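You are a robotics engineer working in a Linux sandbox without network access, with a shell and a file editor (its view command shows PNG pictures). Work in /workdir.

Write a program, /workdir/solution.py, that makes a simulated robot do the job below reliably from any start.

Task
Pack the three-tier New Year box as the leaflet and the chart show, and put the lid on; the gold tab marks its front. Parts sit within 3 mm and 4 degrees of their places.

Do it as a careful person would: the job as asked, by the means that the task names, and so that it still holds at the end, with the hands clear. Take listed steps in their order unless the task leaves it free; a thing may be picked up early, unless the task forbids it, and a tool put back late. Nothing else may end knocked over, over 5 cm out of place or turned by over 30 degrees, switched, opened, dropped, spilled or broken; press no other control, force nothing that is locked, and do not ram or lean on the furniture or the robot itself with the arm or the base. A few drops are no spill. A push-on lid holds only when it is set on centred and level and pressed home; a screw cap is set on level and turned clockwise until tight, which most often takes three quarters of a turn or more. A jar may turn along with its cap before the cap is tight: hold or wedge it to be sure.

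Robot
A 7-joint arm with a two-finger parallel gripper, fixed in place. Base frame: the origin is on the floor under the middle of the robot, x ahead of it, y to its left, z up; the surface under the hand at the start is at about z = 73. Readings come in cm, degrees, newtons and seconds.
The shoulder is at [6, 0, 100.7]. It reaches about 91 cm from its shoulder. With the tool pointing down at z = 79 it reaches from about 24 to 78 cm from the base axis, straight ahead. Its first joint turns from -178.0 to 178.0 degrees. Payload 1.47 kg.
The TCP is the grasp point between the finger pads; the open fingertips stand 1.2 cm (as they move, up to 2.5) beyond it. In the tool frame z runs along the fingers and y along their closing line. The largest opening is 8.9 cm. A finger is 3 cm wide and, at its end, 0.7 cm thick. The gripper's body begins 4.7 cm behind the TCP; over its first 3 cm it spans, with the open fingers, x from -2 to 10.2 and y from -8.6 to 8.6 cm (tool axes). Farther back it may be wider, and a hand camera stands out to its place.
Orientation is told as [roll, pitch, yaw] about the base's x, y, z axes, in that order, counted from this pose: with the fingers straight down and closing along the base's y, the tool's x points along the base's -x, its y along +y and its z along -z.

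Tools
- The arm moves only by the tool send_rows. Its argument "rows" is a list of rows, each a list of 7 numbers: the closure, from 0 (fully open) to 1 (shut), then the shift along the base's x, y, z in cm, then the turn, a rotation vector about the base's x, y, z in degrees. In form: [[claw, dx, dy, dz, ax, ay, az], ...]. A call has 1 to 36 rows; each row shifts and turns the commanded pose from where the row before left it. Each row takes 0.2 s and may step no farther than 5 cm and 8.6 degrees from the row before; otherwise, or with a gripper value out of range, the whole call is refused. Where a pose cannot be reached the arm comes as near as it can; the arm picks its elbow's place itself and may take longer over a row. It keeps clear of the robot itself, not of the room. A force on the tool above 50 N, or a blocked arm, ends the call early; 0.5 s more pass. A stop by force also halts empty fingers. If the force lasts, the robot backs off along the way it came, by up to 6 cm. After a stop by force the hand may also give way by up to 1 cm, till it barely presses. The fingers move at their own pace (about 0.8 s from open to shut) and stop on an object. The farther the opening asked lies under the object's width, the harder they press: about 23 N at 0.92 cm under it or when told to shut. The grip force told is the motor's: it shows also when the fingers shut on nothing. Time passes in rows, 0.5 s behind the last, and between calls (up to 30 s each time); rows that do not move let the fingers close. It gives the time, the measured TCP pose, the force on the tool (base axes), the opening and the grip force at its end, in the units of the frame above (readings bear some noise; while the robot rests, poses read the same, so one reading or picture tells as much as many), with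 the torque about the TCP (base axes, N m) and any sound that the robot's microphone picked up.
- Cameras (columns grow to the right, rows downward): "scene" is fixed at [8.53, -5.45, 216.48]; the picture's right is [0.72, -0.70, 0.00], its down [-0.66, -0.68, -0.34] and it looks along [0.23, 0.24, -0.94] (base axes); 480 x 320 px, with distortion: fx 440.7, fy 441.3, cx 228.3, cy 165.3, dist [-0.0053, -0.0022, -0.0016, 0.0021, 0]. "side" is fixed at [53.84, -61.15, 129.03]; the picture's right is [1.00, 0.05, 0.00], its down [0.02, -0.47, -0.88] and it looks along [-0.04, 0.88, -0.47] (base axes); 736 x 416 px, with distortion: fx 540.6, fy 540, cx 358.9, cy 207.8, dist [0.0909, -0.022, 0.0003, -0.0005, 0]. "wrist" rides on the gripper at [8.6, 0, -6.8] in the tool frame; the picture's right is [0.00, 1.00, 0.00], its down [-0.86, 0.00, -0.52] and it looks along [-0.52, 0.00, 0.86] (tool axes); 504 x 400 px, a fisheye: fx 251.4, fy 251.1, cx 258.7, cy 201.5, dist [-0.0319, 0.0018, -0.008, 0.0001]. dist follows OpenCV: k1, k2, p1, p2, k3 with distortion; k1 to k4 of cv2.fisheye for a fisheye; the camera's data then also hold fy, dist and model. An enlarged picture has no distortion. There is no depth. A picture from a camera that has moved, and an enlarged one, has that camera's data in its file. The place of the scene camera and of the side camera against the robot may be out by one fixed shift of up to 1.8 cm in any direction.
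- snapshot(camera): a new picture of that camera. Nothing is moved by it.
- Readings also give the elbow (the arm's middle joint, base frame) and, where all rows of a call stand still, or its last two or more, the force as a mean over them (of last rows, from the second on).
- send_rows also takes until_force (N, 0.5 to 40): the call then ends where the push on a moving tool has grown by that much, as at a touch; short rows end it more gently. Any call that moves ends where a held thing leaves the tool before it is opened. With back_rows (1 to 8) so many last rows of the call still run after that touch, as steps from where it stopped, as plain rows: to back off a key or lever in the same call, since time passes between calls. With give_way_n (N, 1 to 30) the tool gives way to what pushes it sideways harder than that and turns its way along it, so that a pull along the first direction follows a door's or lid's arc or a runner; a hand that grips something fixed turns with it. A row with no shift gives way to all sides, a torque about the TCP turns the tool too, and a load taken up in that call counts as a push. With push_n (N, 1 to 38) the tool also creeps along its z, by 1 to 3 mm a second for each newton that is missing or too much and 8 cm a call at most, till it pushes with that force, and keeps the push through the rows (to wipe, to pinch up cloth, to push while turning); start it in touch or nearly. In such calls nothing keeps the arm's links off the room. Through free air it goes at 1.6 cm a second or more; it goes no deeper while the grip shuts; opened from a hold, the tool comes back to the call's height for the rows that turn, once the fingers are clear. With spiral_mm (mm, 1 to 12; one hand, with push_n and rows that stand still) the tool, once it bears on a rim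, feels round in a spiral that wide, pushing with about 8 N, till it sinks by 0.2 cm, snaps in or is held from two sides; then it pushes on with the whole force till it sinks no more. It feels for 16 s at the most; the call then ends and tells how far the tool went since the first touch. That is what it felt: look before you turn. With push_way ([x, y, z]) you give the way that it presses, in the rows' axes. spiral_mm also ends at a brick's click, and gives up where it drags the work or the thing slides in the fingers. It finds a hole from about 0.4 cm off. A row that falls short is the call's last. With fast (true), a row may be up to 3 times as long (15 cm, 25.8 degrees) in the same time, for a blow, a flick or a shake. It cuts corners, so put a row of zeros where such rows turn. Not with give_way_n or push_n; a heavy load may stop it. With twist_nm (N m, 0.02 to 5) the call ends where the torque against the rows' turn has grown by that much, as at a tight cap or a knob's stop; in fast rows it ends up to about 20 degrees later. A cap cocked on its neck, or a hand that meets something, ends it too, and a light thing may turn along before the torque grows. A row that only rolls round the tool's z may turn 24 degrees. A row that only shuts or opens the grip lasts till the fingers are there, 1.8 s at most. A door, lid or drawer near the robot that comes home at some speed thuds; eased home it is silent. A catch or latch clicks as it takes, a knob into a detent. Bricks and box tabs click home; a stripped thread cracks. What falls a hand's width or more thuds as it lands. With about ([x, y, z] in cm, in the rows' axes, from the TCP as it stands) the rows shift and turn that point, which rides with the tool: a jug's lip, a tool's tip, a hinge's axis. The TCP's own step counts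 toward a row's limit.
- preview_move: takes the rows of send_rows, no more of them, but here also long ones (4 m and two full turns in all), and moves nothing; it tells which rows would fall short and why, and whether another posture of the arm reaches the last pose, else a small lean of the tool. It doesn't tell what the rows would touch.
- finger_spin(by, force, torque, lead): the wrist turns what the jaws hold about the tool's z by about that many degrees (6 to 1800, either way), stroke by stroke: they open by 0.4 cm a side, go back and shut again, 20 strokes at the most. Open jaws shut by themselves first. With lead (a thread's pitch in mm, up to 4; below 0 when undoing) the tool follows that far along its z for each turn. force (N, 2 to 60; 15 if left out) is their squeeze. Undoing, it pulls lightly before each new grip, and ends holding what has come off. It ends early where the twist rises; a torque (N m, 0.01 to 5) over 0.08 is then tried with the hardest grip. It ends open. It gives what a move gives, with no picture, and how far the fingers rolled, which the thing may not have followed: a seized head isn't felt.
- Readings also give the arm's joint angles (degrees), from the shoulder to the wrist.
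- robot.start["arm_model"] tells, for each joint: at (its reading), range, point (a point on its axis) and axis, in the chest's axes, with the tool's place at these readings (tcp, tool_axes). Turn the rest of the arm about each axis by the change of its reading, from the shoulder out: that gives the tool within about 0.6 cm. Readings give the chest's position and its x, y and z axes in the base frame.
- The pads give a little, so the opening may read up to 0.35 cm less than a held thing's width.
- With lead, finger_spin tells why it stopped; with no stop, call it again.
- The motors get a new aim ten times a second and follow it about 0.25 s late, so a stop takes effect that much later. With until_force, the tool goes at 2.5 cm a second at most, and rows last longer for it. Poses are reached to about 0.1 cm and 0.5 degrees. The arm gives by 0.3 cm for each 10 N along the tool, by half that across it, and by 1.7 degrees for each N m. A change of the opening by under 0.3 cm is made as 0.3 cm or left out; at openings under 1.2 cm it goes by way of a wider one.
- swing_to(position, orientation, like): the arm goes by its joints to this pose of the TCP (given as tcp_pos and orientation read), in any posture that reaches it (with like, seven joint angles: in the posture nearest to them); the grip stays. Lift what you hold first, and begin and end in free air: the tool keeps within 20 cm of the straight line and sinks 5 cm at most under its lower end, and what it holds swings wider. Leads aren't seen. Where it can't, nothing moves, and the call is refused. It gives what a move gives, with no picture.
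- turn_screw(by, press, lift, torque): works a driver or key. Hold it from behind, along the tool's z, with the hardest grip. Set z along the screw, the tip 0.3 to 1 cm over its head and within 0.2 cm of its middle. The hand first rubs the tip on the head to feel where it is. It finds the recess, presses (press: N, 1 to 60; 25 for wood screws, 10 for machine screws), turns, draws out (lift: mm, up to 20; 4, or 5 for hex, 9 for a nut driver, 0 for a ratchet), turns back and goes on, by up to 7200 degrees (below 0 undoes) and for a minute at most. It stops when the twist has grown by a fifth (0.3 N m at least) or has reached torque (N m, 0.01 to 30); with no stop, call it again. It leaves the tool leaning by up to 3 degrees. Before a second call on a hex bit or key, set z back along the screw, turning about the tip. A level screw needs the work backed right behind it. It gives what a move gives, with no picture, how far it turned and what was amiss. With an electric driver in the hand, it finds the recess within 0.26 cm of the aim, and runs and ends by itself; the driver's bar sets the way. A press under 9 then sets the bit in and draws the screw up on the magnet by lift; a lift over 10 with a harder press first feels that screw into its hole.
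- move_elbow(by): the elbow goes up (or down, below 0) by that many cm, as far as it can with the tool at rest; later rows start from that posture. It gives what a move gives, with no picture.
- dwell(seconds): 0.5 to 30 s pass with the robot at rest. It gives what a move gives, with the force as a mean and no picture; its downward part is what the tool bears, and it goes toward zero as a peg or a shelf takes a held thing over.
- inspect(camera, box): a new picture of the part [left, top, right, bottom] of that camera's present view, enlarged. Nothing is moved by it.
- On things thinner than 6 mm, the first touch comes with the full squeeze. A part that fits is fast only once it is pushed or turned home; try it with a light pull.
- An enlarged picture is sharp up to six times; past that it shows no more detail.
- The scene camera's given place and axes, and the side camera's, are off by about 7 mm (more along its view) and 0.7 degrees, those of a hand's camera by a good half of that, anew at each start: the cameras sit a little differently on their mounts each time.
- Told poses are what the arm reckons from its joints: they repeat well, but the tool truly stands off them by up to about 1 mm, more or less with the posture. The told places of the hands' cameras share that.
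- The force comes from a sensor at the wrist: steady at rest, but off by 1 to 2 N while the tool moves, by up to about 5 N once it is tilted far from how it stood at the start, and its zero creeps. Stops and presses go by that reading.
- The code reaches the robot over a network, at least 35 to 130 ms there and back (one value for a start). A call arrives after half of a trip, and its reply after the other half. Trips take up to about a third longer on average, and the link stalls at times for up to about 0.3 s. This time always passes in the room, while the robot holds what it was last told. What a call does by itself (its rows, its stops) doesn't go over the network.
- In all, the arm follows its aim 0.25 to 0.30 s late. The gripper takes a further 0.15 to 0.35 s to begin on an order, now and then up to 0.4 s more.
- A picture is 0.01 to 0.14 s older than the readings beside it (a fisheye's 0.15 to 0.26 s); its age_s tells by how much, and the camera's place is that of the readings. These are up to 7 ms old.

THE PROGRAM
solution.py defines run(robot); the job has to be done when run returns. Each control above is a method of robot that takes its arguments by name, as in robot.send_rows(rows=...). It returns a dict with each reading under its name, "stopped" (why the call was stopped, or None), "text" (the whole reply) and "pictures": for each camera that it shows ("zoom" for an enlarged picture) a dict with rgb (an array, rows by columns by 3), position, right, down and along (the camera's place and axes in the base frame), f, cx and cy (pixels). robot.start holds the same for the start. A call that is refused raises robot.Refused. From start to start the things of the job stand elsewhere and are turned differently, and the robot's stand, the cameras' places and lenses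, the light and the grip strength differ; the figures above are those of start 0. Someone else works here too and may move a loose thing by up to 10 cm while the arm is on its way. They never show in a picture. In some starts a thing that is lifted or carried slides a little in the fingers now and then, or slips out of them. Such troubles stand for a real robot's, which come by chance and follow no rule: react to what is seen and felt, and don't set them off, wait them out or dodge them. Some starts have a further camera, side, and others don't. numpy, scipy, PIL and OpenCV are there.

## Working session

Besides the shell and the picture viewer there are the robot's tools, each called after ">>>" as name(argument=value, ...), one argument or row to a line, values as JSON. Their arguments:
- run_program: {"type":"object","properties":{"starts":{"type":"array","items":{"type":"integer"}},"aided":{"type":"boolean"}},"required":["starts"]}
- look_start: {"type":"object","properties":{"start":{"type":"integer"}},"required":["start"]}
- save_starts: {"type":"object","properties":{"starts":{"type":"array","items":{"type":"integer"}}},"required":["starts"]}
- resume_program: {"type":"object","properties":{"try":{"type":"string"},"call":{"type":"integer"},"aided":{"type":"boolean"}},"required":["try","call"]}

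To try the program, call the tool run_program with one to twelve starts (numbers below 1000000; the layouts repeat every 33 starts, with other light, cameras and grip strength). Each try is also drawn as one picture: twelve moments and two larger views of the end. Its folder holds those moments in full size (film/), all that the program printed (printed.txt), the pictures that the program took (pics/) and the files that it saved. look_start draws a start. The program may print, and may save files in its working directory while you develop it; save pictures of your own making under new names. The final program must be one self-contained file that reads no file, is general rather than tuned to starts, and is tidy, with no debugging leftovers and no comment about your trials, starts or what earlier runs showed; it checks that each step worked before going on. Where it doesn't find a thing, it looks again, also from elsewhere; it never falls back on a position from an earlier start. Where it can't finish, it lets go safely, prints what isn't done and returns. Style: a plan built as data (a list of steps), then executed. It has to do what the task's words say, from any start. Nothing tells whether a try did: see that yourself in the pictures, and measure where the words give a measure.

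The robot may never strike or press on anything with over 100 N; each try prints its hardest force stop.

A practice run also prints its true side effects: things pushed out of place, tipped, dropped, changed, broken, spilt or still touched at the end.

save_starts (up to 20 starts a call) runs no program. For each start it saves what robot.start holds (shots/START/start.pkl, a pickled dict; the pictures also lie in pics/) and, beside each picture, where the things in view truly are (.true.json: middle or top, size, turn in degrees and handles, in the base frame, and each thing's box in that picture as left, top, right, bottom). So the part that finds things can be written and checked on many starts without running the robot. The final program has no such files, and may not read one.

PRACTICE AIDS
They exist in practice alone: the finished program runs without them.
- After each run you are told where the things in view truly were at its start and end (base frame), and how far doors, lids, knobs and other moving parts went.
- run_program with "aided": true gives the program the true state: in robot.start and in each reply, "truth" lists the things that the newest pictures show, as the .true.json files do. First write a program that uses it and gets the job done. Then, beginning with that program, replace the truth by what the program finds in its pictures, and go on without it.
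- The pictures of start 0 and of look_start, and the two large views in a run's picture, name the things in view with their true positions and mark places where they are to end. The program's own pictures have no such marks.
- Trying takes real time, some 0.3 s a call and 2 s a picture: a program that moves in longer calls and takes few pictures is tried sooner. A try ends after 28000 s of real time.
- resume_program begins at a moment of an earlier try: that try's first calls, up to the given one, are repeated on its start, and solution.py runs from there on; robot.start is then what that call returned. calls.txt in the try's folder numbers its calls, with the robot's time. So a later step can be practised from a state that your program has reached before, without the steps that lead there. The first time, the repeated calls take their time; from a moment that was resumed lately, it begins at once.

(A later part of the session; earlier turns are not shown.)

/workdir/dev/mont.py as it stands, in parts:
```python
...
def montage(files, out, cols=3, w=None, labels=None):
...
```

```bash
cd /workdir; cat src/40_parts.py
```

```text
# ---------------------------------------------------------------- the parts

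PAD = 1.6


@dataclass
class Grip:
    """A hand pose in a part's axes, with the width that it holds and the opening to come in with."""
    hand: np.ndarray
    width: float
    opening: float
    cost: float = 0.0
    gropes: bool = False  # whether the fingertips first feel for what the part lies on


def pinch(point, width, opening, deep, pitch=0.0, side=(0, 0, 0), **more):
    """A grip from above whose pads reach deep under a point. pitch swings the fingertips toward x; side turns it all."""
    rise = PAD * (math.cos(math.radians(pitch)) + abs(math.sin(math.radians(pitch)))) - deep
    pad = frame(point, turn(side)) @ frame(UP * rise, turn(lean_toward(0, pitch)))
    return Grip(pad @ hand_at(UP * (fingertip(width) - PAD), 0), width, opening, **more)


class Part:
    """A thing of the job. Its origin is the middle of its top rim, edge or face."""
    blocks = ()                         # its body, as opposite corners
    period = 360                        # the turn after which it looks the same
    level = TABLE                       # the height at which a survey looks for it
    yaws = (0,)                         # the turns in which a survey looks for it
    freedom = (0.4, 0.4, 0.3, 1, 1, 3)  # how far a first guess of its pose may be out
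    slack = 0.012                       # how far its edges may lie off their model
    sure = 0.6                          # the support from which a measurement counts
    fairly_sure = 0.45                  # the same, once a search has found it where it was thought to be
    grips = ()                          # grips for packing it
    rough_grips = ()                    # grips that only do for bringing it to a better place
    rests = [[(0, 0, 0)]]               # the turns in which it may be set down, the best first
    rights = 25.0                       # the lean from which it rights itself
    falls = [(0, 0, 0)]                 # the turns in which it may land
    perches = False                     # whether it may stand on the board, or aslant on its edge
    step_back = 0.0                     # how far behind the grip it is best looked at from
    aslant = 10.0                       # the tilt from which it does not stand level
    parting = 0.0                       # the opening that lets it go in the box
    play = None                         # how it may shift and turn in the fingers, if that can be seen
    headroom = 1.2                      # how high over other things it is carried
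    aside = 0.0                         # how far off it is held so as not to hide the box
    slant = frame()                     # its pose when let go, from its place in the box
    seat = 0.0                          # its height over the rim of the tier that takes it
    leeway = 0.35                       # how high over that it may be felt to stop
    friction = 0.0                      # the force that it may take to slide it in
    pace = 0.2                          # how far it is lowered in a row
    press = 0.0                         # the push that sends it home
    tolerance = (0.3, 0.3, 0.25)        # how far off its place it may be seen

    def __init__(self, name, pose=None):
        self.name, self.pose = name, pose
        self.stood = pose     # its pose when it was last at rest
        self.strayed = False  # whether it has got into an odd place or attitude
        self.places = []      # its poses in the tier that takes it, each as good as the others

    @property
    def position(self):
        return self.pose[:3, 3]

    @property
    def middle(self):
        return self.hull().mean(0)

    def upright(self, pose):
        return pose[2, 2] > math.cos(math.radians(self.aslant))

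    def fits(self, off):
        """Whether a pose, counted from its place, is near enough to that."""
        return (np.abs(off[:3, 3]) < self.tolerance).all() and (self.period < 90 or abs(yaw_of(off)) < 3.5)

    def turned_like(self, place):
        """Its pose when slid to a place, turned no more than it has to."""
        return frame((*place[:2, 3], self.position[2]), turn(UP * wrap(yaw_of(place) - yaw_of(self.pose), self.period)) @ self.pose[:3, :3])

    def lying(self, rest):
        """Its pose with its middle over the origin, when it rests there in a turn."""
        body = self.hull(pose=frame(axes=turn(rest)))
        return frame((*-body.mean(0)[:2], -body[:, 2].min()), turn(rest))

    def hull(self, margin=0.0, pose=None):
        points = np.concatenate([corners(*block) for block in self.blocks])
        return carry(self.pose if pose is None else pose, corners(points.min(0) - margin, points.max(0) + margin))

    def top_spots(self):
        """Where the fingertips may press on it so as to drag it."""
        return []

    def distance_to(self, points):
        return distance_to(self.hull(), points)

    def matched(self, views, plane, reach, yaws):
        """The score and pose of its stencil's best match on a plane, within reach of the plane's middle."""
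        sheet = Sheet(plane, reach + 11, 0.12)
        layers = self.layers(sheet.laid_out(views), sheet.cell)
        return sheet.best_places(layers, self.stencil, yaws, sheet.distance_from(plane[:3, 3]) <= reach)[0]

    def measure(self, views, reach=3.0):
        """Its pose within reach of where it was, and how well the views bear that out (0 to 1)."""
        return fit(self, views, self.matched(views, self.pose, reach, range(-12, 13, 3))[1], self.freedom)

    def refine(self, view):
        """Like measure, where its pose is nearly known."""
        return fit(self, [view], self.pose, self.freedom)

    def retrace(self, view):
        """Like refine, by its whole outline."""
        pose, support = fit(self.shape(), [view], self.pose, (0.15, 0.15, 0.15, 1, 1, 1), (0.2, 0.1))
        return self.snapped(pose), support

    def in_fingers(self, view):
        """Like refine, while it is held. It may have slid down."""
        fits = [fit(self, [view], shifted(self.pose, -UP * down), self.play) for down in (0, 0.6, 1.2)]
        return next(found for found in fits if found[1] > best_of(fits)[1] - 0.08)

    def snapped(self, pose):
        """A measured pose, rid of a lean that is too slight to be true."""
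        return levelled(pose, 2.0)

    def sharpened(self, pose, views):
        """Its exact pose, from the one that a search gave."""
        return self.snapped(fit(self, views, pose, (0.4, 0.4, 0.4, 4, 4, 4))[0])


class Tier(Part):
    blocks = [((-7.8, 7.3, -5.8), (7.8, 7.8, 0)), ((-7.8, -7.8, -5.8), (7.8, -7.3, 0)),
              ((7.3, -7.8, -5.8), (7.8, 7.8, 0)), ((-7.8, -7.8, -5.8), (-7.3, 7.8, 0)),
              ((-7.8, -7.8, -5.8), (7.8, 7.8, -4.9))]
    period, level, yaws, depth = 90, TABLE + 5.8, range(0, 90, 4), 4.9
    grips = [pinch((2.4, y, 0), 0.5, 2.4, 3.0) for y in (7.55, -7.55)]  # beside the ribs in the middle of the wall
    parting, play, headroom = 1.6, (0.2, 0.2, 0.5, 2, 3, 1), 2.1
    aside, seat, press = 3.3, 5.2, 6.0

    @staticmethod
    def layers(logs, cell):
        return [np.clip((redness(logs) - 0.35) / 0.4, 0, 1)]

    @staticmethod
    def stencil(x, y):
        out = np.maximum(abs(x), abs(y))
        return [mean_over((out > 5.5) & (out < 7.2)) - mean_over((out > 7.5) & (out < 8.7))]

    def edges(self, eye):
        return square(7.31, 0, RED)

    def shape(self):
        spots = [(point, UP, (-1.3, 1.0, -0.05)) for point in ring(6.6, 0, 30)]
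        return Shape(corners((-7.3, -7.3, -0.1), (7.3, 7.3, 0)), spots, (1.2, 0.6, 0.4))


class BottomTier(Tier):
    """The footed tier; y points from the gold tab to the back."""
    blocks = Tier.blocks + [((-8.8, -9.6, -7.0), (8.8, 8.8, -5.9))]
    level = TABLE + 7.0

    def face_front(self, views):
        """Turns its axes to the gold tab. Tells by how much that side outshines the others."""
        x, y = np.meshgrid(np.linspace(-6, 6, 61), np.linspace(-8.9, -8.35, 5))
        sides, shine = [turned(self.pose, yaw) for yaw in (0, 90, 180, 270)], []
        for side in sides:
            view = min(views, key=lambda view: carry(np.linalg.inv(side), view.eye)[1])
            gold = yellowness(view.logs(carry(side, np.stack([x, y, 0 * x - 6.1], -1))))
            shine.append(np.median(gold[abs(x) < 2.6]) - np.median(gold[abs(x) > 3.6]))
        self.pose = sides[int(np.argmax(shine))]
        return max(shine) - sorted(shine)[-2]


class Lid(Part):
    blocks = [((-7.8, -7.8, -1.15), (7.8, 7.8, 0)), ((-1.1, -1.1, 0), (1.1, 1.1, 2.05))]
    period, level, yaws = 90, TABLE + 1.15, range(0, 90, 5)
    grips = [pinch((0, 0, 2.05), 2.25, 4.5, 1.55, pitch) for pitch in (0, 12, 20, 28, 36, -12, -20)]
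    parting, play = 4.0, (0.3, 0.2, 0.4, 1.5, 2, 2)
    aside, seat, press = 3.3, 0.55, 12.0

    @staticmethod
    def layers(logs, cell):
        return [np.minimum(yellowness(logs), 1.0) + 0.3 * logs[..., 1]]

    @staticmethod
    def stencil(x, y):
        out, radius = np.maximum(abs(x), abs(y)), np.hypot(x, y)
        return [0.6 * mean_over((radius > 1.5) & (radius < 2.8)) - 0.5 * mean_over((radius > 3.4) & (radius < 5))
                + 0.4 * mean_over((out > 8.1) & (out < 9)) - 0.5 * mean_over((out > 6) & (out < 7.5))]

    def edges(self, eye):
        outline = square(7.8, 0, None, inward=False)
        for edge in outline:
            if edge.across[0] @ eye > 7.8:
                edge.points[:, 2] = -0.55
        return outline + [circle(3.0, 0.03, GOLD)]

    def shape(self):
        spots = [(point, UP, (-0.27, 0.09, 0.48)) for point in ring(2.3, 0, 45)]
        spots += [(point, UP, (-1.17, -0.08, -0.23)) for point in ring(6.5, 0, 45)]
        return Shape(corners((-7.8, -7.8, -0.55), (7.8, 7.8, 0)), spots, (1.0, 0.3, 0.35))


class Divider(Part):
    """A long divider with its notch up; x runs along it."""
    half, notch = 7.2, (0, 0, -0.9)
    blocks = [((-half, -0.2, -3.6), (half, 0.2, 0))]
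    period, freedom, aslant, rights, fairly_sure = 180, (0.2, 0.3, 0.15, 0, 0, 2), 3.0, 3.0, 0.33
    grips = [pinch((-1.5, 0, 0), 0.4, 1.5, 1.5)]
    rests = [[(0, 0, 0)], [(0, 90, 0), (0, -90, 0)], [(90, 0, 0), (-90, 0, 0)]]
    falls = [(0, 0, 0)] + [(90, 0, 0)] * 3
    flips = [frame(-1.8 * UP, turn(flip)) @ frame(1.8 * UP) for flip in np.r_[[(0, 0, 0)], 180 * np.eye(3)]]
    parting, play = 1.4, (0.08, 0.1, 0.4, 0, 0.5, 0.5)
    seat, leeway, friction, pace, press, tolerance = -1.3, 0.9, 7.0, 0.12, 6.0, (0.8, 0.25, 0.8)

    @cached_property
    def rough_grips(self):
        """Lying flat, it is taken by its long edges and stood on end; from there, by its faces, it is stood upright."""
        aims = [(-side * share * self.half, side * pitch, cost) for side in (1, -1) for pitch in (0, 20, 35, 45, 55)
                for share, cost in ((0.25, 0.0), (0.55, 0.0), (0.85, 1.0))]
        grips = [pinch((x, 0, 0), 0.4, opening, 1.8, pitch, cost=cost + 3 - opening) for x, pitch, cost in aims for opening in (3.0, 1.5)]
        grips += [pinch((x, 0.2, -1.8), 3.6, 5.0, -0.1, pitch, (-90, 0, 0), cost=cost, gropes=True) for x, pitch, cost in aims]
        grips += [pinch((1.5, 0, 0), 0.4, 1.5, 0.65, cost=4.0)]
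        return [replace(grip, hand=flip @ grip.hand) for grip in grips for flip in self.flips]

    def tipped(self, x, up, pitch):
        """Its pose, from its place, when shifted and tipped about its lower corner at the +x end."""
        corner = np.array([self.half, 0, -3.6])
        return frame(corner + (x, 0, up), turn((0, pitch, 0))) @ frame(-corner)

    def edges(self, eye):
        """The sides of its top, and those ends whose face does not show."""
        half = self.half
        sides = [straight((0.4 - half, y, 0), (half - 0.4, y, 0), (0, -5 * y, 0), PALE, half / 18) for y in (0.2, -0.2)]
        return sides + [straight((end * half, -0.08, 0), (end * half, 0.08, 0), (-end, 0, 0), PALE, 0.02)
                        for end in (1, -1) if end * eye[0] < half + 0.3]

    def top_spots(self):
        spots = [(share * self.half, 0.2 * np.sign(self.pose[2, 1]), z) for share in (0, -0.6, 0.6) for z in (-1.8, -0.8, -2.8)]
        return carry(self.pose, spots) if abs(self.pose[2, 1]) > 0.75 else []

    def shape(self):
        spots = [((share * self.half, 0, z), (0, side, 0), (0, -0.02, -0.02))
                 for share in (-0.9, -0.3, 0.3, 0.9) for z in (-0.6, -3) for side in (1, -1)]
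        return Shape(corners(*self.blocks[0]), spots, (1.6, 0.17, 0.28))

    def measure(self, views, reach=3.0):
        """It stands upright, and may have slid along."""
        guesses = [self.pose @ frame((x, 0, 0)) for x in np.arange(-reach, reach + 0.1, 0.5)]
        return best_of(fit(self, views, guess, self.freedom, (0.4, 0.2, 0.1)) for guess in guesses)

    def refine(self, view):
        return self.retrace(view) if self.strayed else super().refine(view)

    def in_fingers(self, view):
        """Its narrow top does not tell its height."""
        pose, support = fit(self, [view], self.pose, self.play)
        return shifted(pose, UP * (self.position[2] - pose[2, 3])), support

    def notch_contrast(self, pose, view):
        """How much the place of the notch stands out from the wood on both sides of it."""
        x, z = np.meshgrid(np.linspace(-0.6, 0.6, 25), np.linspace(-0.6, 0.6, 9))
        face = 0.2 * np.sign(carry(np.linalg.inv(pose), view.eye)[1])
        across = np.median(view.logs(carry(pose, np.stack([x, 0 * x + face, z], -1) + self.notch)), axis=0)
        return np.minimum(*[np.linalg.norm(across - side, axis=1) for side in across[[0, -1]]]).max()

    def snapped(self, pose):
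        """Flat on the pale board it seems to lean, because its shadow passes for its edge."""
        roll = wrap(math.degrees(math.atan2(pose[2, 1], pose[2, 2])), 90)
        on_board = abs(pose[2, 0]) < 0.1 and 1.05 < carry(pose, -1.8 * UP)[2] - TABLE < 1.75 and abs(pose[2, 1]) > 0.9
        if abs(roll) < (18 if on_board else 6) and abs(pose[2, 0]) < 0.2:
            pose = pose @ frame(-1.8 * UP, turn((-roll, 0, 0))) @ frame(1.8 * UP)
        return levelled(pose, 2.5)

    def sharpened(self, pose, views):
        pose = self.snapped(fit(self.shape(), views, pose, (0.3, 0.3, 0.3, 4, 4, 4), (0.15, 0.1))[0])
        for standing in filter(self.upright, pose @ np.array(self.flips[:2])):
            guesses = [shifted(standing, UP * up) for up in (0, -0.6, -1.2)]
            pose, _ = best_of(fit(self, views, guess, (0.3, 0.3, 0.6, 0, 0, 2), (0.3, 0.15, 0.08)) for guess in guesses)
        return self.right_way_round(pose, views)

    def right_way_round(self, pose, views):
        """The one of the poses with the same outline that has the notch where the views show it."""
        return max((pose @ flip for flip in self.flips), key=lambda pose: np.mean(
            [self.notch_contrast(pose, view) for view in views]) + 0.02 * (pose * self.stood)[:3, :3].sum())


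class CrossDivider(Divider):
    """A long divider with its notch down. It is held where the fingers clear the one that it crosses."""
    notch = (0, 0, -2.7)
    grips = [pinch((-2.2, 0, 0), 0.4, 1.5, 1.5)]


class ShortDivider(Divider):
    """The short divider; its notch is underneath, near one end."""
    half, notch = 4.0, (-3.2, 0, -2.7)
    blocks = [((-half, -0.2, -3.6), (half, 0.2, 0))]
    period, step_back = 360, 4.5
    grips = [pinch((-0.9, 0, 0), 0.4, 1.5, 1.5), pinch((1.0, 0, 0), 0.4, 1.5, 1.5, side=(0, 0, 180))]


class Rack(Part):
    """The rack with its dividers; y points from the short one to the hindmost."""
    blocks = [((-7.3, -9.0, -4.4), (7.3, 9.0, -3.6))]
    blocks += [((-7.3, max(y - 1.1, -9), -3.6), (7.3, min(y + 1.1, 9), -2.4)) for y in range(-9, 10, 3)]
    level, yaws, freedom, falls = TABLE + 4.4, range(0, 360, 3), (0.4, 0.4, 0, 0, 0, 3), []
    slots = [("first lower divider", Divider, 7.5), ("third lower divider", Divider, 4.5), ("second lower divider", Divider, 1.5),
             ("first crossing divider", CrossDivider, -1.5), ("second crossing divider", CrossDivider, -4.5),
             ("short divider", ShortDivider, -7.5)]

    @staticmethod
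    def layers(logs, cell):
        return [logs[..., 1]]

    @staticmethod
    def stencil(x, y):
        span, off = (abs(x) < np.where(y < -6, 3.8, 7)) & (abs(y) < 9), abs(y % 3 - 1.5)
        return [mean_over(span & (off < 0.25)) - mean_over(span & (off > 0.6))]

    def measure(self, views, reach=1.2):
        yaws = [half_turn + yaw for half_turn in (0, 180) for yaw in (-3, -1.5, 0, 1.5, 3)]
        return fit(self, views, self.matched(views, self.pose, reach, yaws)[1], self.freedom, (0.4, 0.2, 0.1))

    def dividers(self):
        return [kind(name, self.pose @ frame((0, y, 0), yaw=180)) for name, kind, y in self.slots]

    def edges(self, eye):
        return [Edge(edge.points + (0, y, 0), edge.along, edge.across, edge.rising)
                for name, kind, y in self.slots for edge in kind(name).edges(eye)]


class Cup(Part):
    blocks = [((-2.2, -1.2, -2.65), (2.2, 1.2, 1.0)), ((-1.2, -2.2, -2.65), (1.2, 2.2, 1.0))]
    period, level, freedom, step_back = 15, TABLE + 3.1, (0.5, 0.5, 0.6, 15, 15, 0), 4.5
    sure, fairly_sure = 0.5, 0.38
    grips = [pinch((0, 0, 0), 4.55, opening, 1.6, cost=cost) for opening, cost in ((7.0, 0.0), (5.8, 1.0))]
    rough_grips = [pinch(UP * (0.5 * math.cos(math.radians(swing)) - 1), 4.55, opening, 0.85, side=(0, swing, 0), cost=cost)
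                   for swing in range(-180, 180, 10) for opening, cost in ((7.0, 0.0), (5.8, 1.5))]
    snug_grip = pinch((0, 0, 0), 4.55, 5.05, 1.6)
    rests = [[(0, 0, 0)], [(0, 22, 0), (0, -22, 0)], [(0, 100, 0), (0, -100, 0)], [(0, 180, 0)]]
    falls, perches = [(0, swing, 0) for swing in (0, 90, 135, 180)], True
    parting, seat, leeway, tolerance = 5.0, -2.25, 1.5, (0.3, 0.3, 0.5)
    # Tones of the food and of the rim against the wood round them, and the weight of each tone.
    foods = {"taro": (-0.19, 0.02, -0.02, -0.80, -0.34, -0.75), "carrot": (-0.55, 0.59, 0.37, -0.40, -0.58, 0.17),
             "lotus root": (0.18, -0.11, -0.19, -0.90, 0.15, -0.07), "kelp roll": (-1.06, -0.16, 0.06, -0.06, -0.01, 0.59),
             "black bean": (-1.44, 0.00, -0.22, 0.22, -0.12, -0.25), "chestnut": (-0.04, 0.07, 1.06, -0.80, 0.16, -0.79),
             "green bean": (-0.20, -0.51, 0.58, -0.09, 0.18, -0.38), "salmon roe": (-1.07, 0.84, 0.27, -0.17, -0.87, -0.31),
             "fish cake": (-0.43, 0.44, -0.52, -0.36, -0.17, -0.36), "egg roll": (-0.63, 0.36, 0.48, -0.41, 0.42, 0.52)}
    weights = np.float32([0.5, 1.0, 1.0, 0.25, 0.7, 0.6])

    @classmethod
    def layers(cls, logs, cell):
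        radius = Sheet(frame(), 5.0, cell).distance_from(UP)
        around = mean_over((radius > 3.2) & (radius < 5))
        seen = np.dstack([filtered(tones(logs), mean_over(ring) - around) for ring in (radius < 1.4, abs(radius - 2.08) < 0.23)])
        blurred = np.float32(list(cls.foods.values())) * np.float32([0.8] * 3 + [0.45] * 3)
        return slopes(logs, cell, 0.2) + [np.min([np.linalg.norm((seen - food) * cls.weights, axis=-1) for food in blurred], axis=0)]

    @staticmethod
    def stencil(x, y):
        radius, angle = np.hypot(x, y), 2 * np.arctan2(y, x)
        ring = mean_over((radius > 1.6) & (radius < 2.7))
        return [0.2 * mean_over(radius < 1.5) - 0.4 * mean_over((radius > 3.2) & (radius < 5)),
                ring * np.cos(angle), ring * np.sin(angle), -0.7 * (radius == 0)]

    @staticmethod
    def rim_stencil(x, y):
        radius, angle = np.hypot(x, y), 2 * np.arctan2(y, x)
        ring = mean_over(np.exp(-((radius - 2.3) / 0.06) ** 2) + 0.7 * np.exp(-((radius - 2.1) / 0.06) ** 2))
        return [ring * np.cos(angle), ring * np.sin(angle)]

    def edges(self, eye):
        return [circle(2.3, 0, None), circle(2.1, 0, None)]

    def top_spots(self):
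        return [self.middle + UP * (2.3 - 0.5 * abs(self.pose[2, 2]))]

    def shape(self):
        food, wall = np.reshape(self.foods[self.name], (2, 3))
        spots = [(point, point * (0.23, 0.23, 0), wall) for point in ring(2.2, -0.4, 45) + ring(2.2, -1.8, 45)]
        spots += [(point, -UP, wall) for point in ring(1.2, -2.6, 90)]
        spots += [(point, point * (0.3, 0.3, 2), food) for point in ring(1.0, 0.5, 60)]
        return Shape(ring(2.3, 0) + ring(2.3, -1.95) + ring(1.85, -2.65), spots, (1.0, 0.35, 0.45))

    def matched(self, views, plane, reach, yaws=(0,)):
        sheet = Sheet(plane, reach + 2.5, 0.06)
        layers = np.mean([slopes(sheet.laid_out([view]), sheet.cell, 0.05)[1:] for view in views], axis=0)
        return sheet.best_places(layers, self.rim_stencil, yaws, sheet.distance_from(plane[:3, 3]) <= reach)[0]

    def on_planes(self, views, planes, reach):
        """The best match on some planes, with a level one favoured."""
        score, guess = max((self.matched(views, plane, reach) for plane in planes), key=lambda match: match[0] + 0.03 * (tilt_of(match[1]) < 1))
        tilt = 15 if tilt_of(guess) > 1 and len(views) > 1 else 0
        pose, support = fit(self, views, guess, (0.5, 0.5, 0.6 if len(views) > 1 else 0.2, tilt, tilt, 0), (0.09, 0.07, 0.05))
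        return pose, min(score, support + 0.2)

    def measure(self, views, reach=2.2):
        """A cup stands on the table, on the board or aslant on the board's edge."""
        leans = [(2.65, (0, 0, 0)), (3.65, (0, 0, 0))]
        leans += [(3.25, toward(360 * k / count) * tilt) for tilt, count in ((14, 8), (24, 12)) for k in range(count)]
        return self.on_planes(views, [frame((*self.position[:2], TABLE + height), turn(lean)) for height, lean in leans], reach)

    def refine(self, view):
        return self.on_planes([view], [self.pose], 1.4) if self.pose[2, 2] > 0.85 else self.retrace(view)

    def sharpened(self, pose, views):
        pose = fit(self.shape(), views, pose, (0.3, 0.3, 0.3, 4, 4, 0), (0.15, 0.1))[0]
        if pose[2, 2] > 0.9:
            pose = self.on_planes(views, [pose] + [shifted(levelled(pose, 90), UP * up) for up in (-0.3, 0, 0.3)], 0.6)[0]
        return levelled(turned(pose, bearing(pose[2])), self.aslant)

    def unlikeness(self, view):
        """How far its colours lie from those of each food; a printed dot is like none."""
        def band(inner, outer, height):
            return view.logs(carry(self.pose, [ring(radius, height, 6) for radius in np.linspace(inner, outer, 7)])).reshape(-1, 3)

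        food, rim, wood = band(0.5, 1.4, 0.8), band(2.13, 2.27, 0), tones(band(3.6, 4.4, -2))
        wood = np.median(wood[wood[:, 0] >= np.median(wood[:, 0])], axis=0)
        seen = np.r_[np.median(tones(food), axis=0) - wood, np.median(tones(rim), axis=0) - wood]
        plain = food.std(0).mean() < 0.09
        return {name: 9.0 if plain else float(np.linalg.norm((seen - known) * self.weights)) for name, known in self.foods.items()}


class Tray(Part):
    """The prawn tray. There is no room for fingers beside it in the box, so it is held by one end and
    stood on the other."""
    blocks = [((-5.8, -2.3, -2.0), (5.8, 2.3, 0)), ((-5.2, -1.6, 0), (5.2, 1.6, 1.7))]
    period, level, yaws = 180, TABLE + 3.2, range(0, 180, 6)
    freedom, slack, aslant, perches = (0.5, 0.5, 0.6, 10, 6, 4), 0.035, 5.0, True
    grips = [pinch((-4.3, 0, 0), 4.6, 6.8, 1.55, 20)]
    rough_grips = [pinch((0, 0, 0), 4.6, 7.0, 1.1, pitch) for pitch in (0, 15, 30, 45, -15)]
    parting, play = 5.0, (0.3, 0.1, 0.4, 0, 4, 0.5)
    slide = 0.5  # how far it runs on as its high end comes down
    slant = frame((5.7 - slide, 0, -2.0), turn((0, 20, 0))) @ frame((-5.7, 0, 2.0))
    seat, leeway, tolerance = -2.9, 1.0, (0.3, 0.3, 0.5)
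    # Middle and radius of the segments of one prawn, from head to tail; the other lies the other way round.
    segments = np.array([(-4.4 + 8.8 * k, 0.69 + 0.53 * math.sin(math.pi * k), 0.84 - 0.44 * k, 0.79 - 0.41 * k)
                         for k in np.linspace(0, 1, 8)])

    @staticmethod
    def layers(logs, cell):
        return [np.clip(redness(logs), 0.1, 0.7), slopes(logs, cell, 0.2)[0]]

    @classmethod
    def stencil(cls, x, y):
        out = np.maximum(abs(x) - 5.7, abs(y) - 2.2)
        prawns = np.any([np.hypot((side * x - a) / 0.85, (side * y - b) / radius) < 1
                         for a, b, _, radius in cls.segments for side in (1, -1)], axis=0)
        return [mean_over(prawns) - mean_over(~prawns & (out < 0.8)), 0.5 * (mean_over(out < -0.5) - mean_over((out > 1.5) & (out < 4)))]

    def edges(self, eye):
        balls = [(*segment, angle - 1.8 * segment[0]) for segment in self.segments for angle in (90, -90)]
        balls += [(-4.49, 0.66, 0.84, 0.74, angle) for angle in range(120, 241, 20)]
        balls += [(4.95, 0.54, 0.4, 0.25, angle) for angle in (-30, 0, 30)]
        balls = np.r_[balls, np.multiply(balls, (-1, -1, 1, 1, 1)) + (0, 0, 0, 0, 180)]
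        sides = [straight((-5.2, y, -0.1), (5.2, y, -0.1), (0, -y / 2.25, 0), None, 0.7) for y in (2.25, -2.25) if eye[1] / y < 1]
        return [silhouette(eye, balls[:, :3], balls[:, 3], balls[:, 4], RED)] + sides

    def top_spots(self):
        return carry(self.pose, [(-4.2, 0.7, 1.6), (4.2, -0.7, 1.6)])

    def shape(self):
        spots = [((side * x, side * y, z), UP, (-0.33, 0.4, 0.08)) for x, y, z, _ in self.segments[:6] for side in (1, -1)]
        return Shape(corners(*self.blocks[0]), spots, (1.0, 0.35, 0.35))

    def measure(self, views, reach=3.0):
        """It lies on the table, on the board or aslant on the board's edge."""
        planes = [frame((*self.position[:2], TABLE + height), yaw=yaw_of(self.pose)) for height in (2.6, 3.1, 3.6)]
        prawns = max((self.matched(views, plane, reach, range(-15, 16, 3)) for plane in planes), key=lambda match: match[0])[1]
        guesses = [nudged(prawns, [0, 0, 0, roll, 0, 0]) @ frame(-0.6 * UP) for roll in (0, 14, -14)]
        guesses = [fit(self, views, guess, (0.5, 0.5, 0.5, 4, 6, 4), (0.5, 0.3))[0] for guess in guesses]
        return best_of(fit(self, views, guess, self.freedom, (0.25, 0.15, 0.1)) for guess in guesses)

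    def refine(self, view):
        return fit(self, [view], self.pose, (0.4, 0.4, 0.2, 0, 0, 2), (0.4, 0.25, 0.15, 0.1))
```

```bash
cd /workdir/dev; cat mont.py; cat > shp.py <<'P'
import sys,glob,os
from mont import montage
run=glob.glob(f'/workdir/runs/{sys.argv[1]}*')[0]; cols=int(sys.argv[2]); w=int(sys.argv[3]); lo,hi=int(sys.argv[4]),int(sys.argv[5])
fs=sorted((int(os.path.basename(f).split('_')[0]),f) for f in glob.glob(run+'/pics/*.png'))
fs=[(k,f) for k,f in fs if lo<=k<=hi]
montage([f for k,f in fs],'/workdir/view/m.png',cols,w,[k for k,f in fs])
P
python3 shp.py 043_start147 6 250 642 734
```

```text
import sys, cv2, numpy as np
def montage(files, out, cols=3, w=None, labels=None):
    ims=[cv2.imread(f) if isinstance(f,str) else f for f in files]
    if w is None: w=ims[0].shape[1]
    ims=[cv2.resize(i,(w,int(i.shape[0]*w/i.shape[1])),interpolation=cv2.INTER_AREA if w<i.shape[1] else cv2.INTER_CUBIC) for i in ims]
    h=max(i.shape[0] for i in ims)
    rows=(len(ims)+cols-1)//cols
    M=np.zeros((rows*h,cols*w,3),np.uint8)
    for k,i in enumerate(ims):
        if labels: cv2.putText(i,str(labels[k]),(4,16),0,0.55,(0,255,0),2)
        M[(k//cols)*h:(k//cols)*h+i.shape[0],(k%cols)*w:(k%cols+1)*w]=i
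    cv2.imwrite(out,M)
if __name__=="__main__":
    montage(sys.argv[4:],sys.argv[1],int(sys.argv[2]),int(sys.argv[3]),[f.split('/')[-1][:3] for f in sys.argv[4:]])
```

View /workdir/view/m.png

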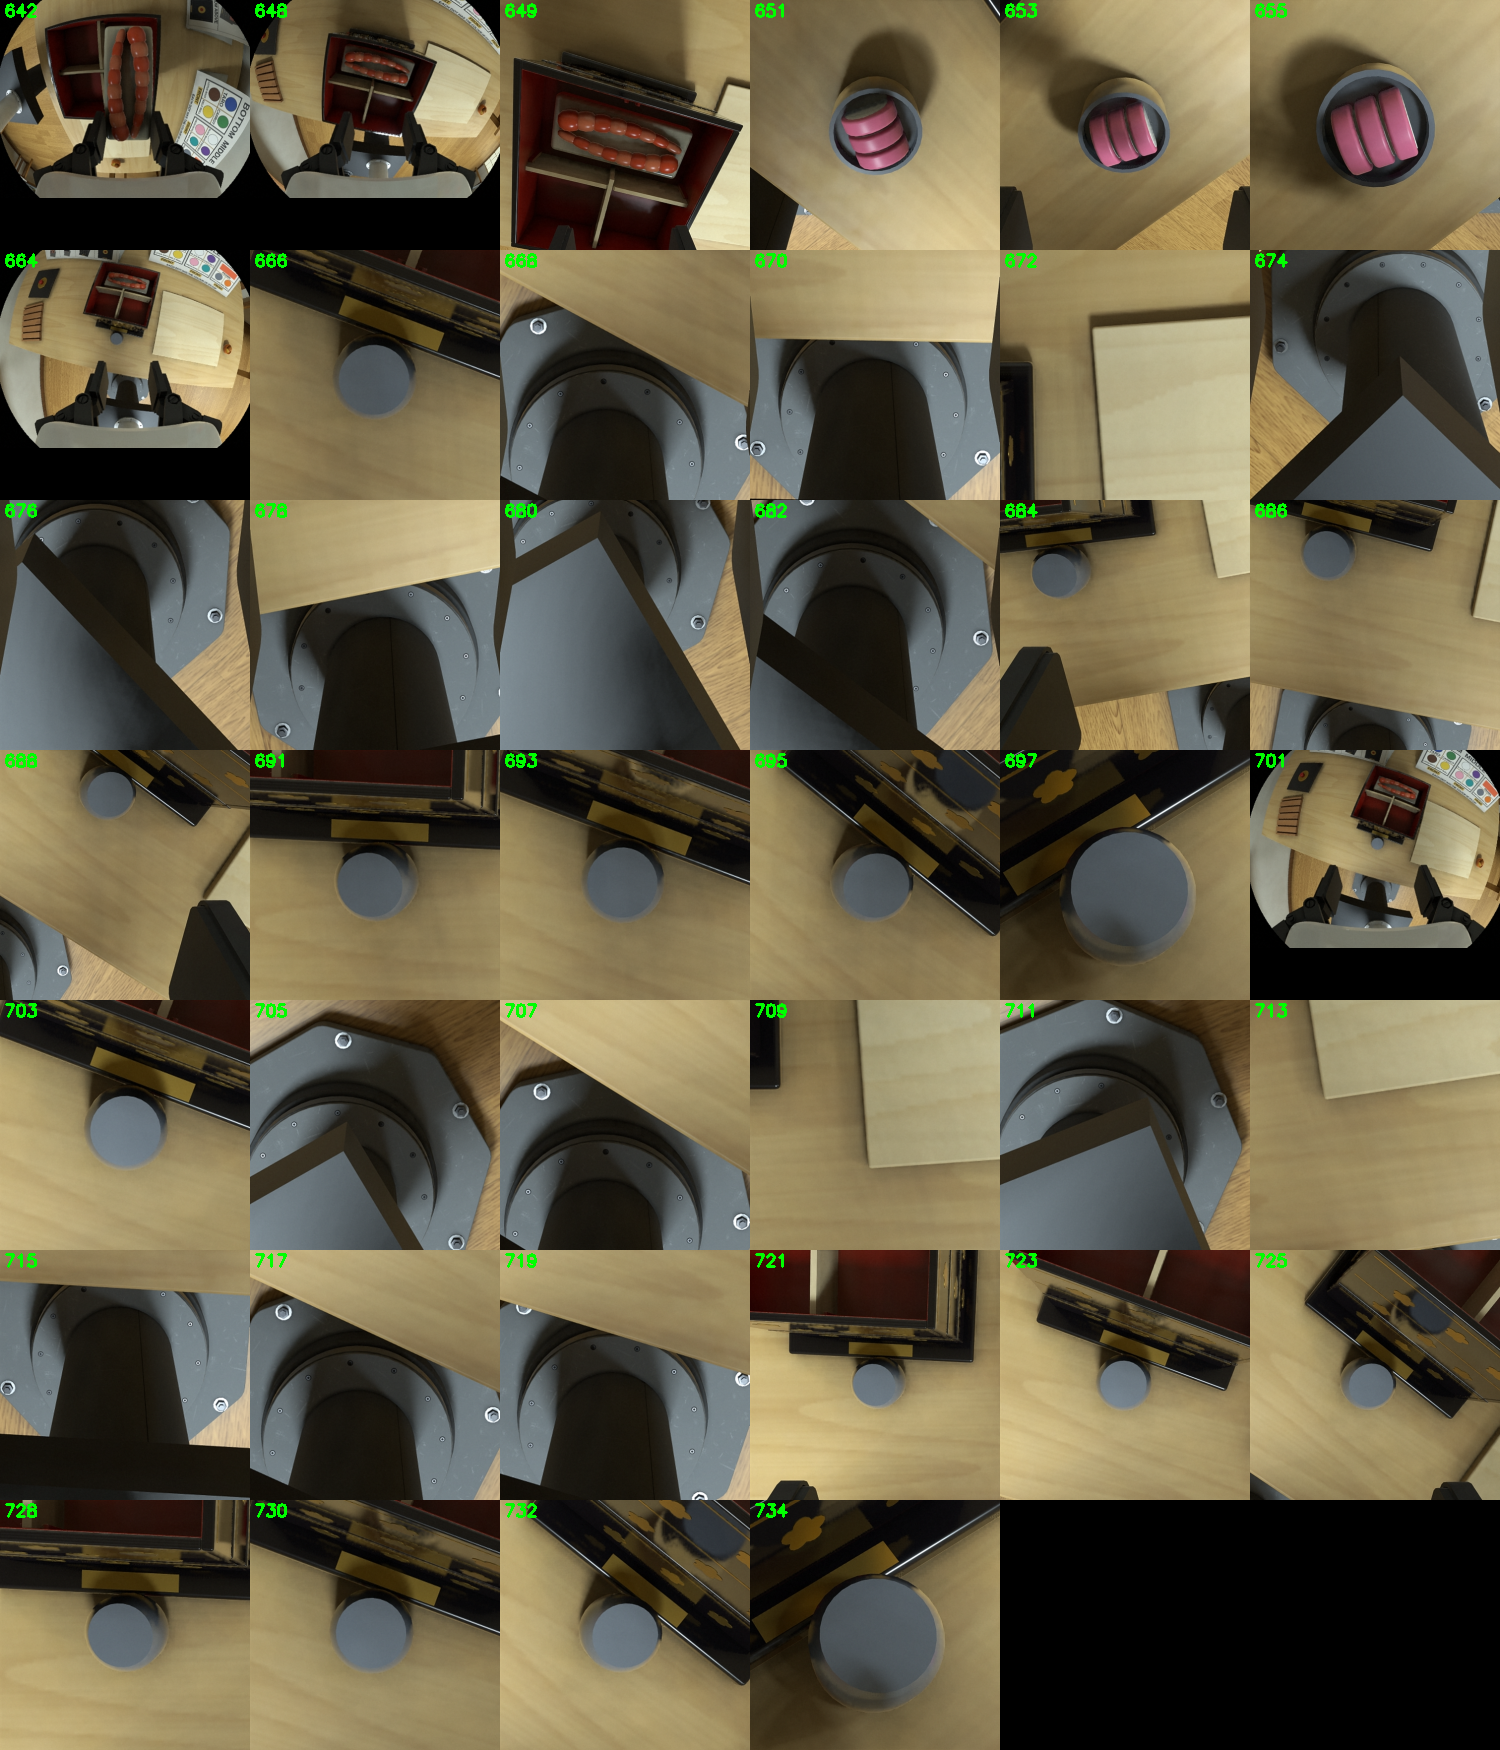

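```bash
cd /workdir/dev; cat > shp2.py <<'P'
import sys,glob,os
from mont import montage
run=glob.glob(f'/workdir/runs/{sys.argv[1]}*')[0]; cols=int(sys.argv[2]); w=int(sys.argv[3]); want=set()
for a in sys.argv[4:]:
    lo,_,hi=a.partition('-'); want|=set(range(int(lo),int(hi or lo)+1))
fs=sorted((int(os.path.basename(f).split('_')[0]),f) for f in glob.glob(run+'/pics/*.png'))
fs=[(k,f) for k,f in fs if k in want]
montage([f for k,f in fs],'/workdir/view/m.png',cols,w,[k for k,f in fs])
P
python3 shp2.py 043_start147 8 190 744-748 765-777 790-794 812-823 834-838 854-867 879-883 899-912 921-925 943-954
```

```text
(no output)
```

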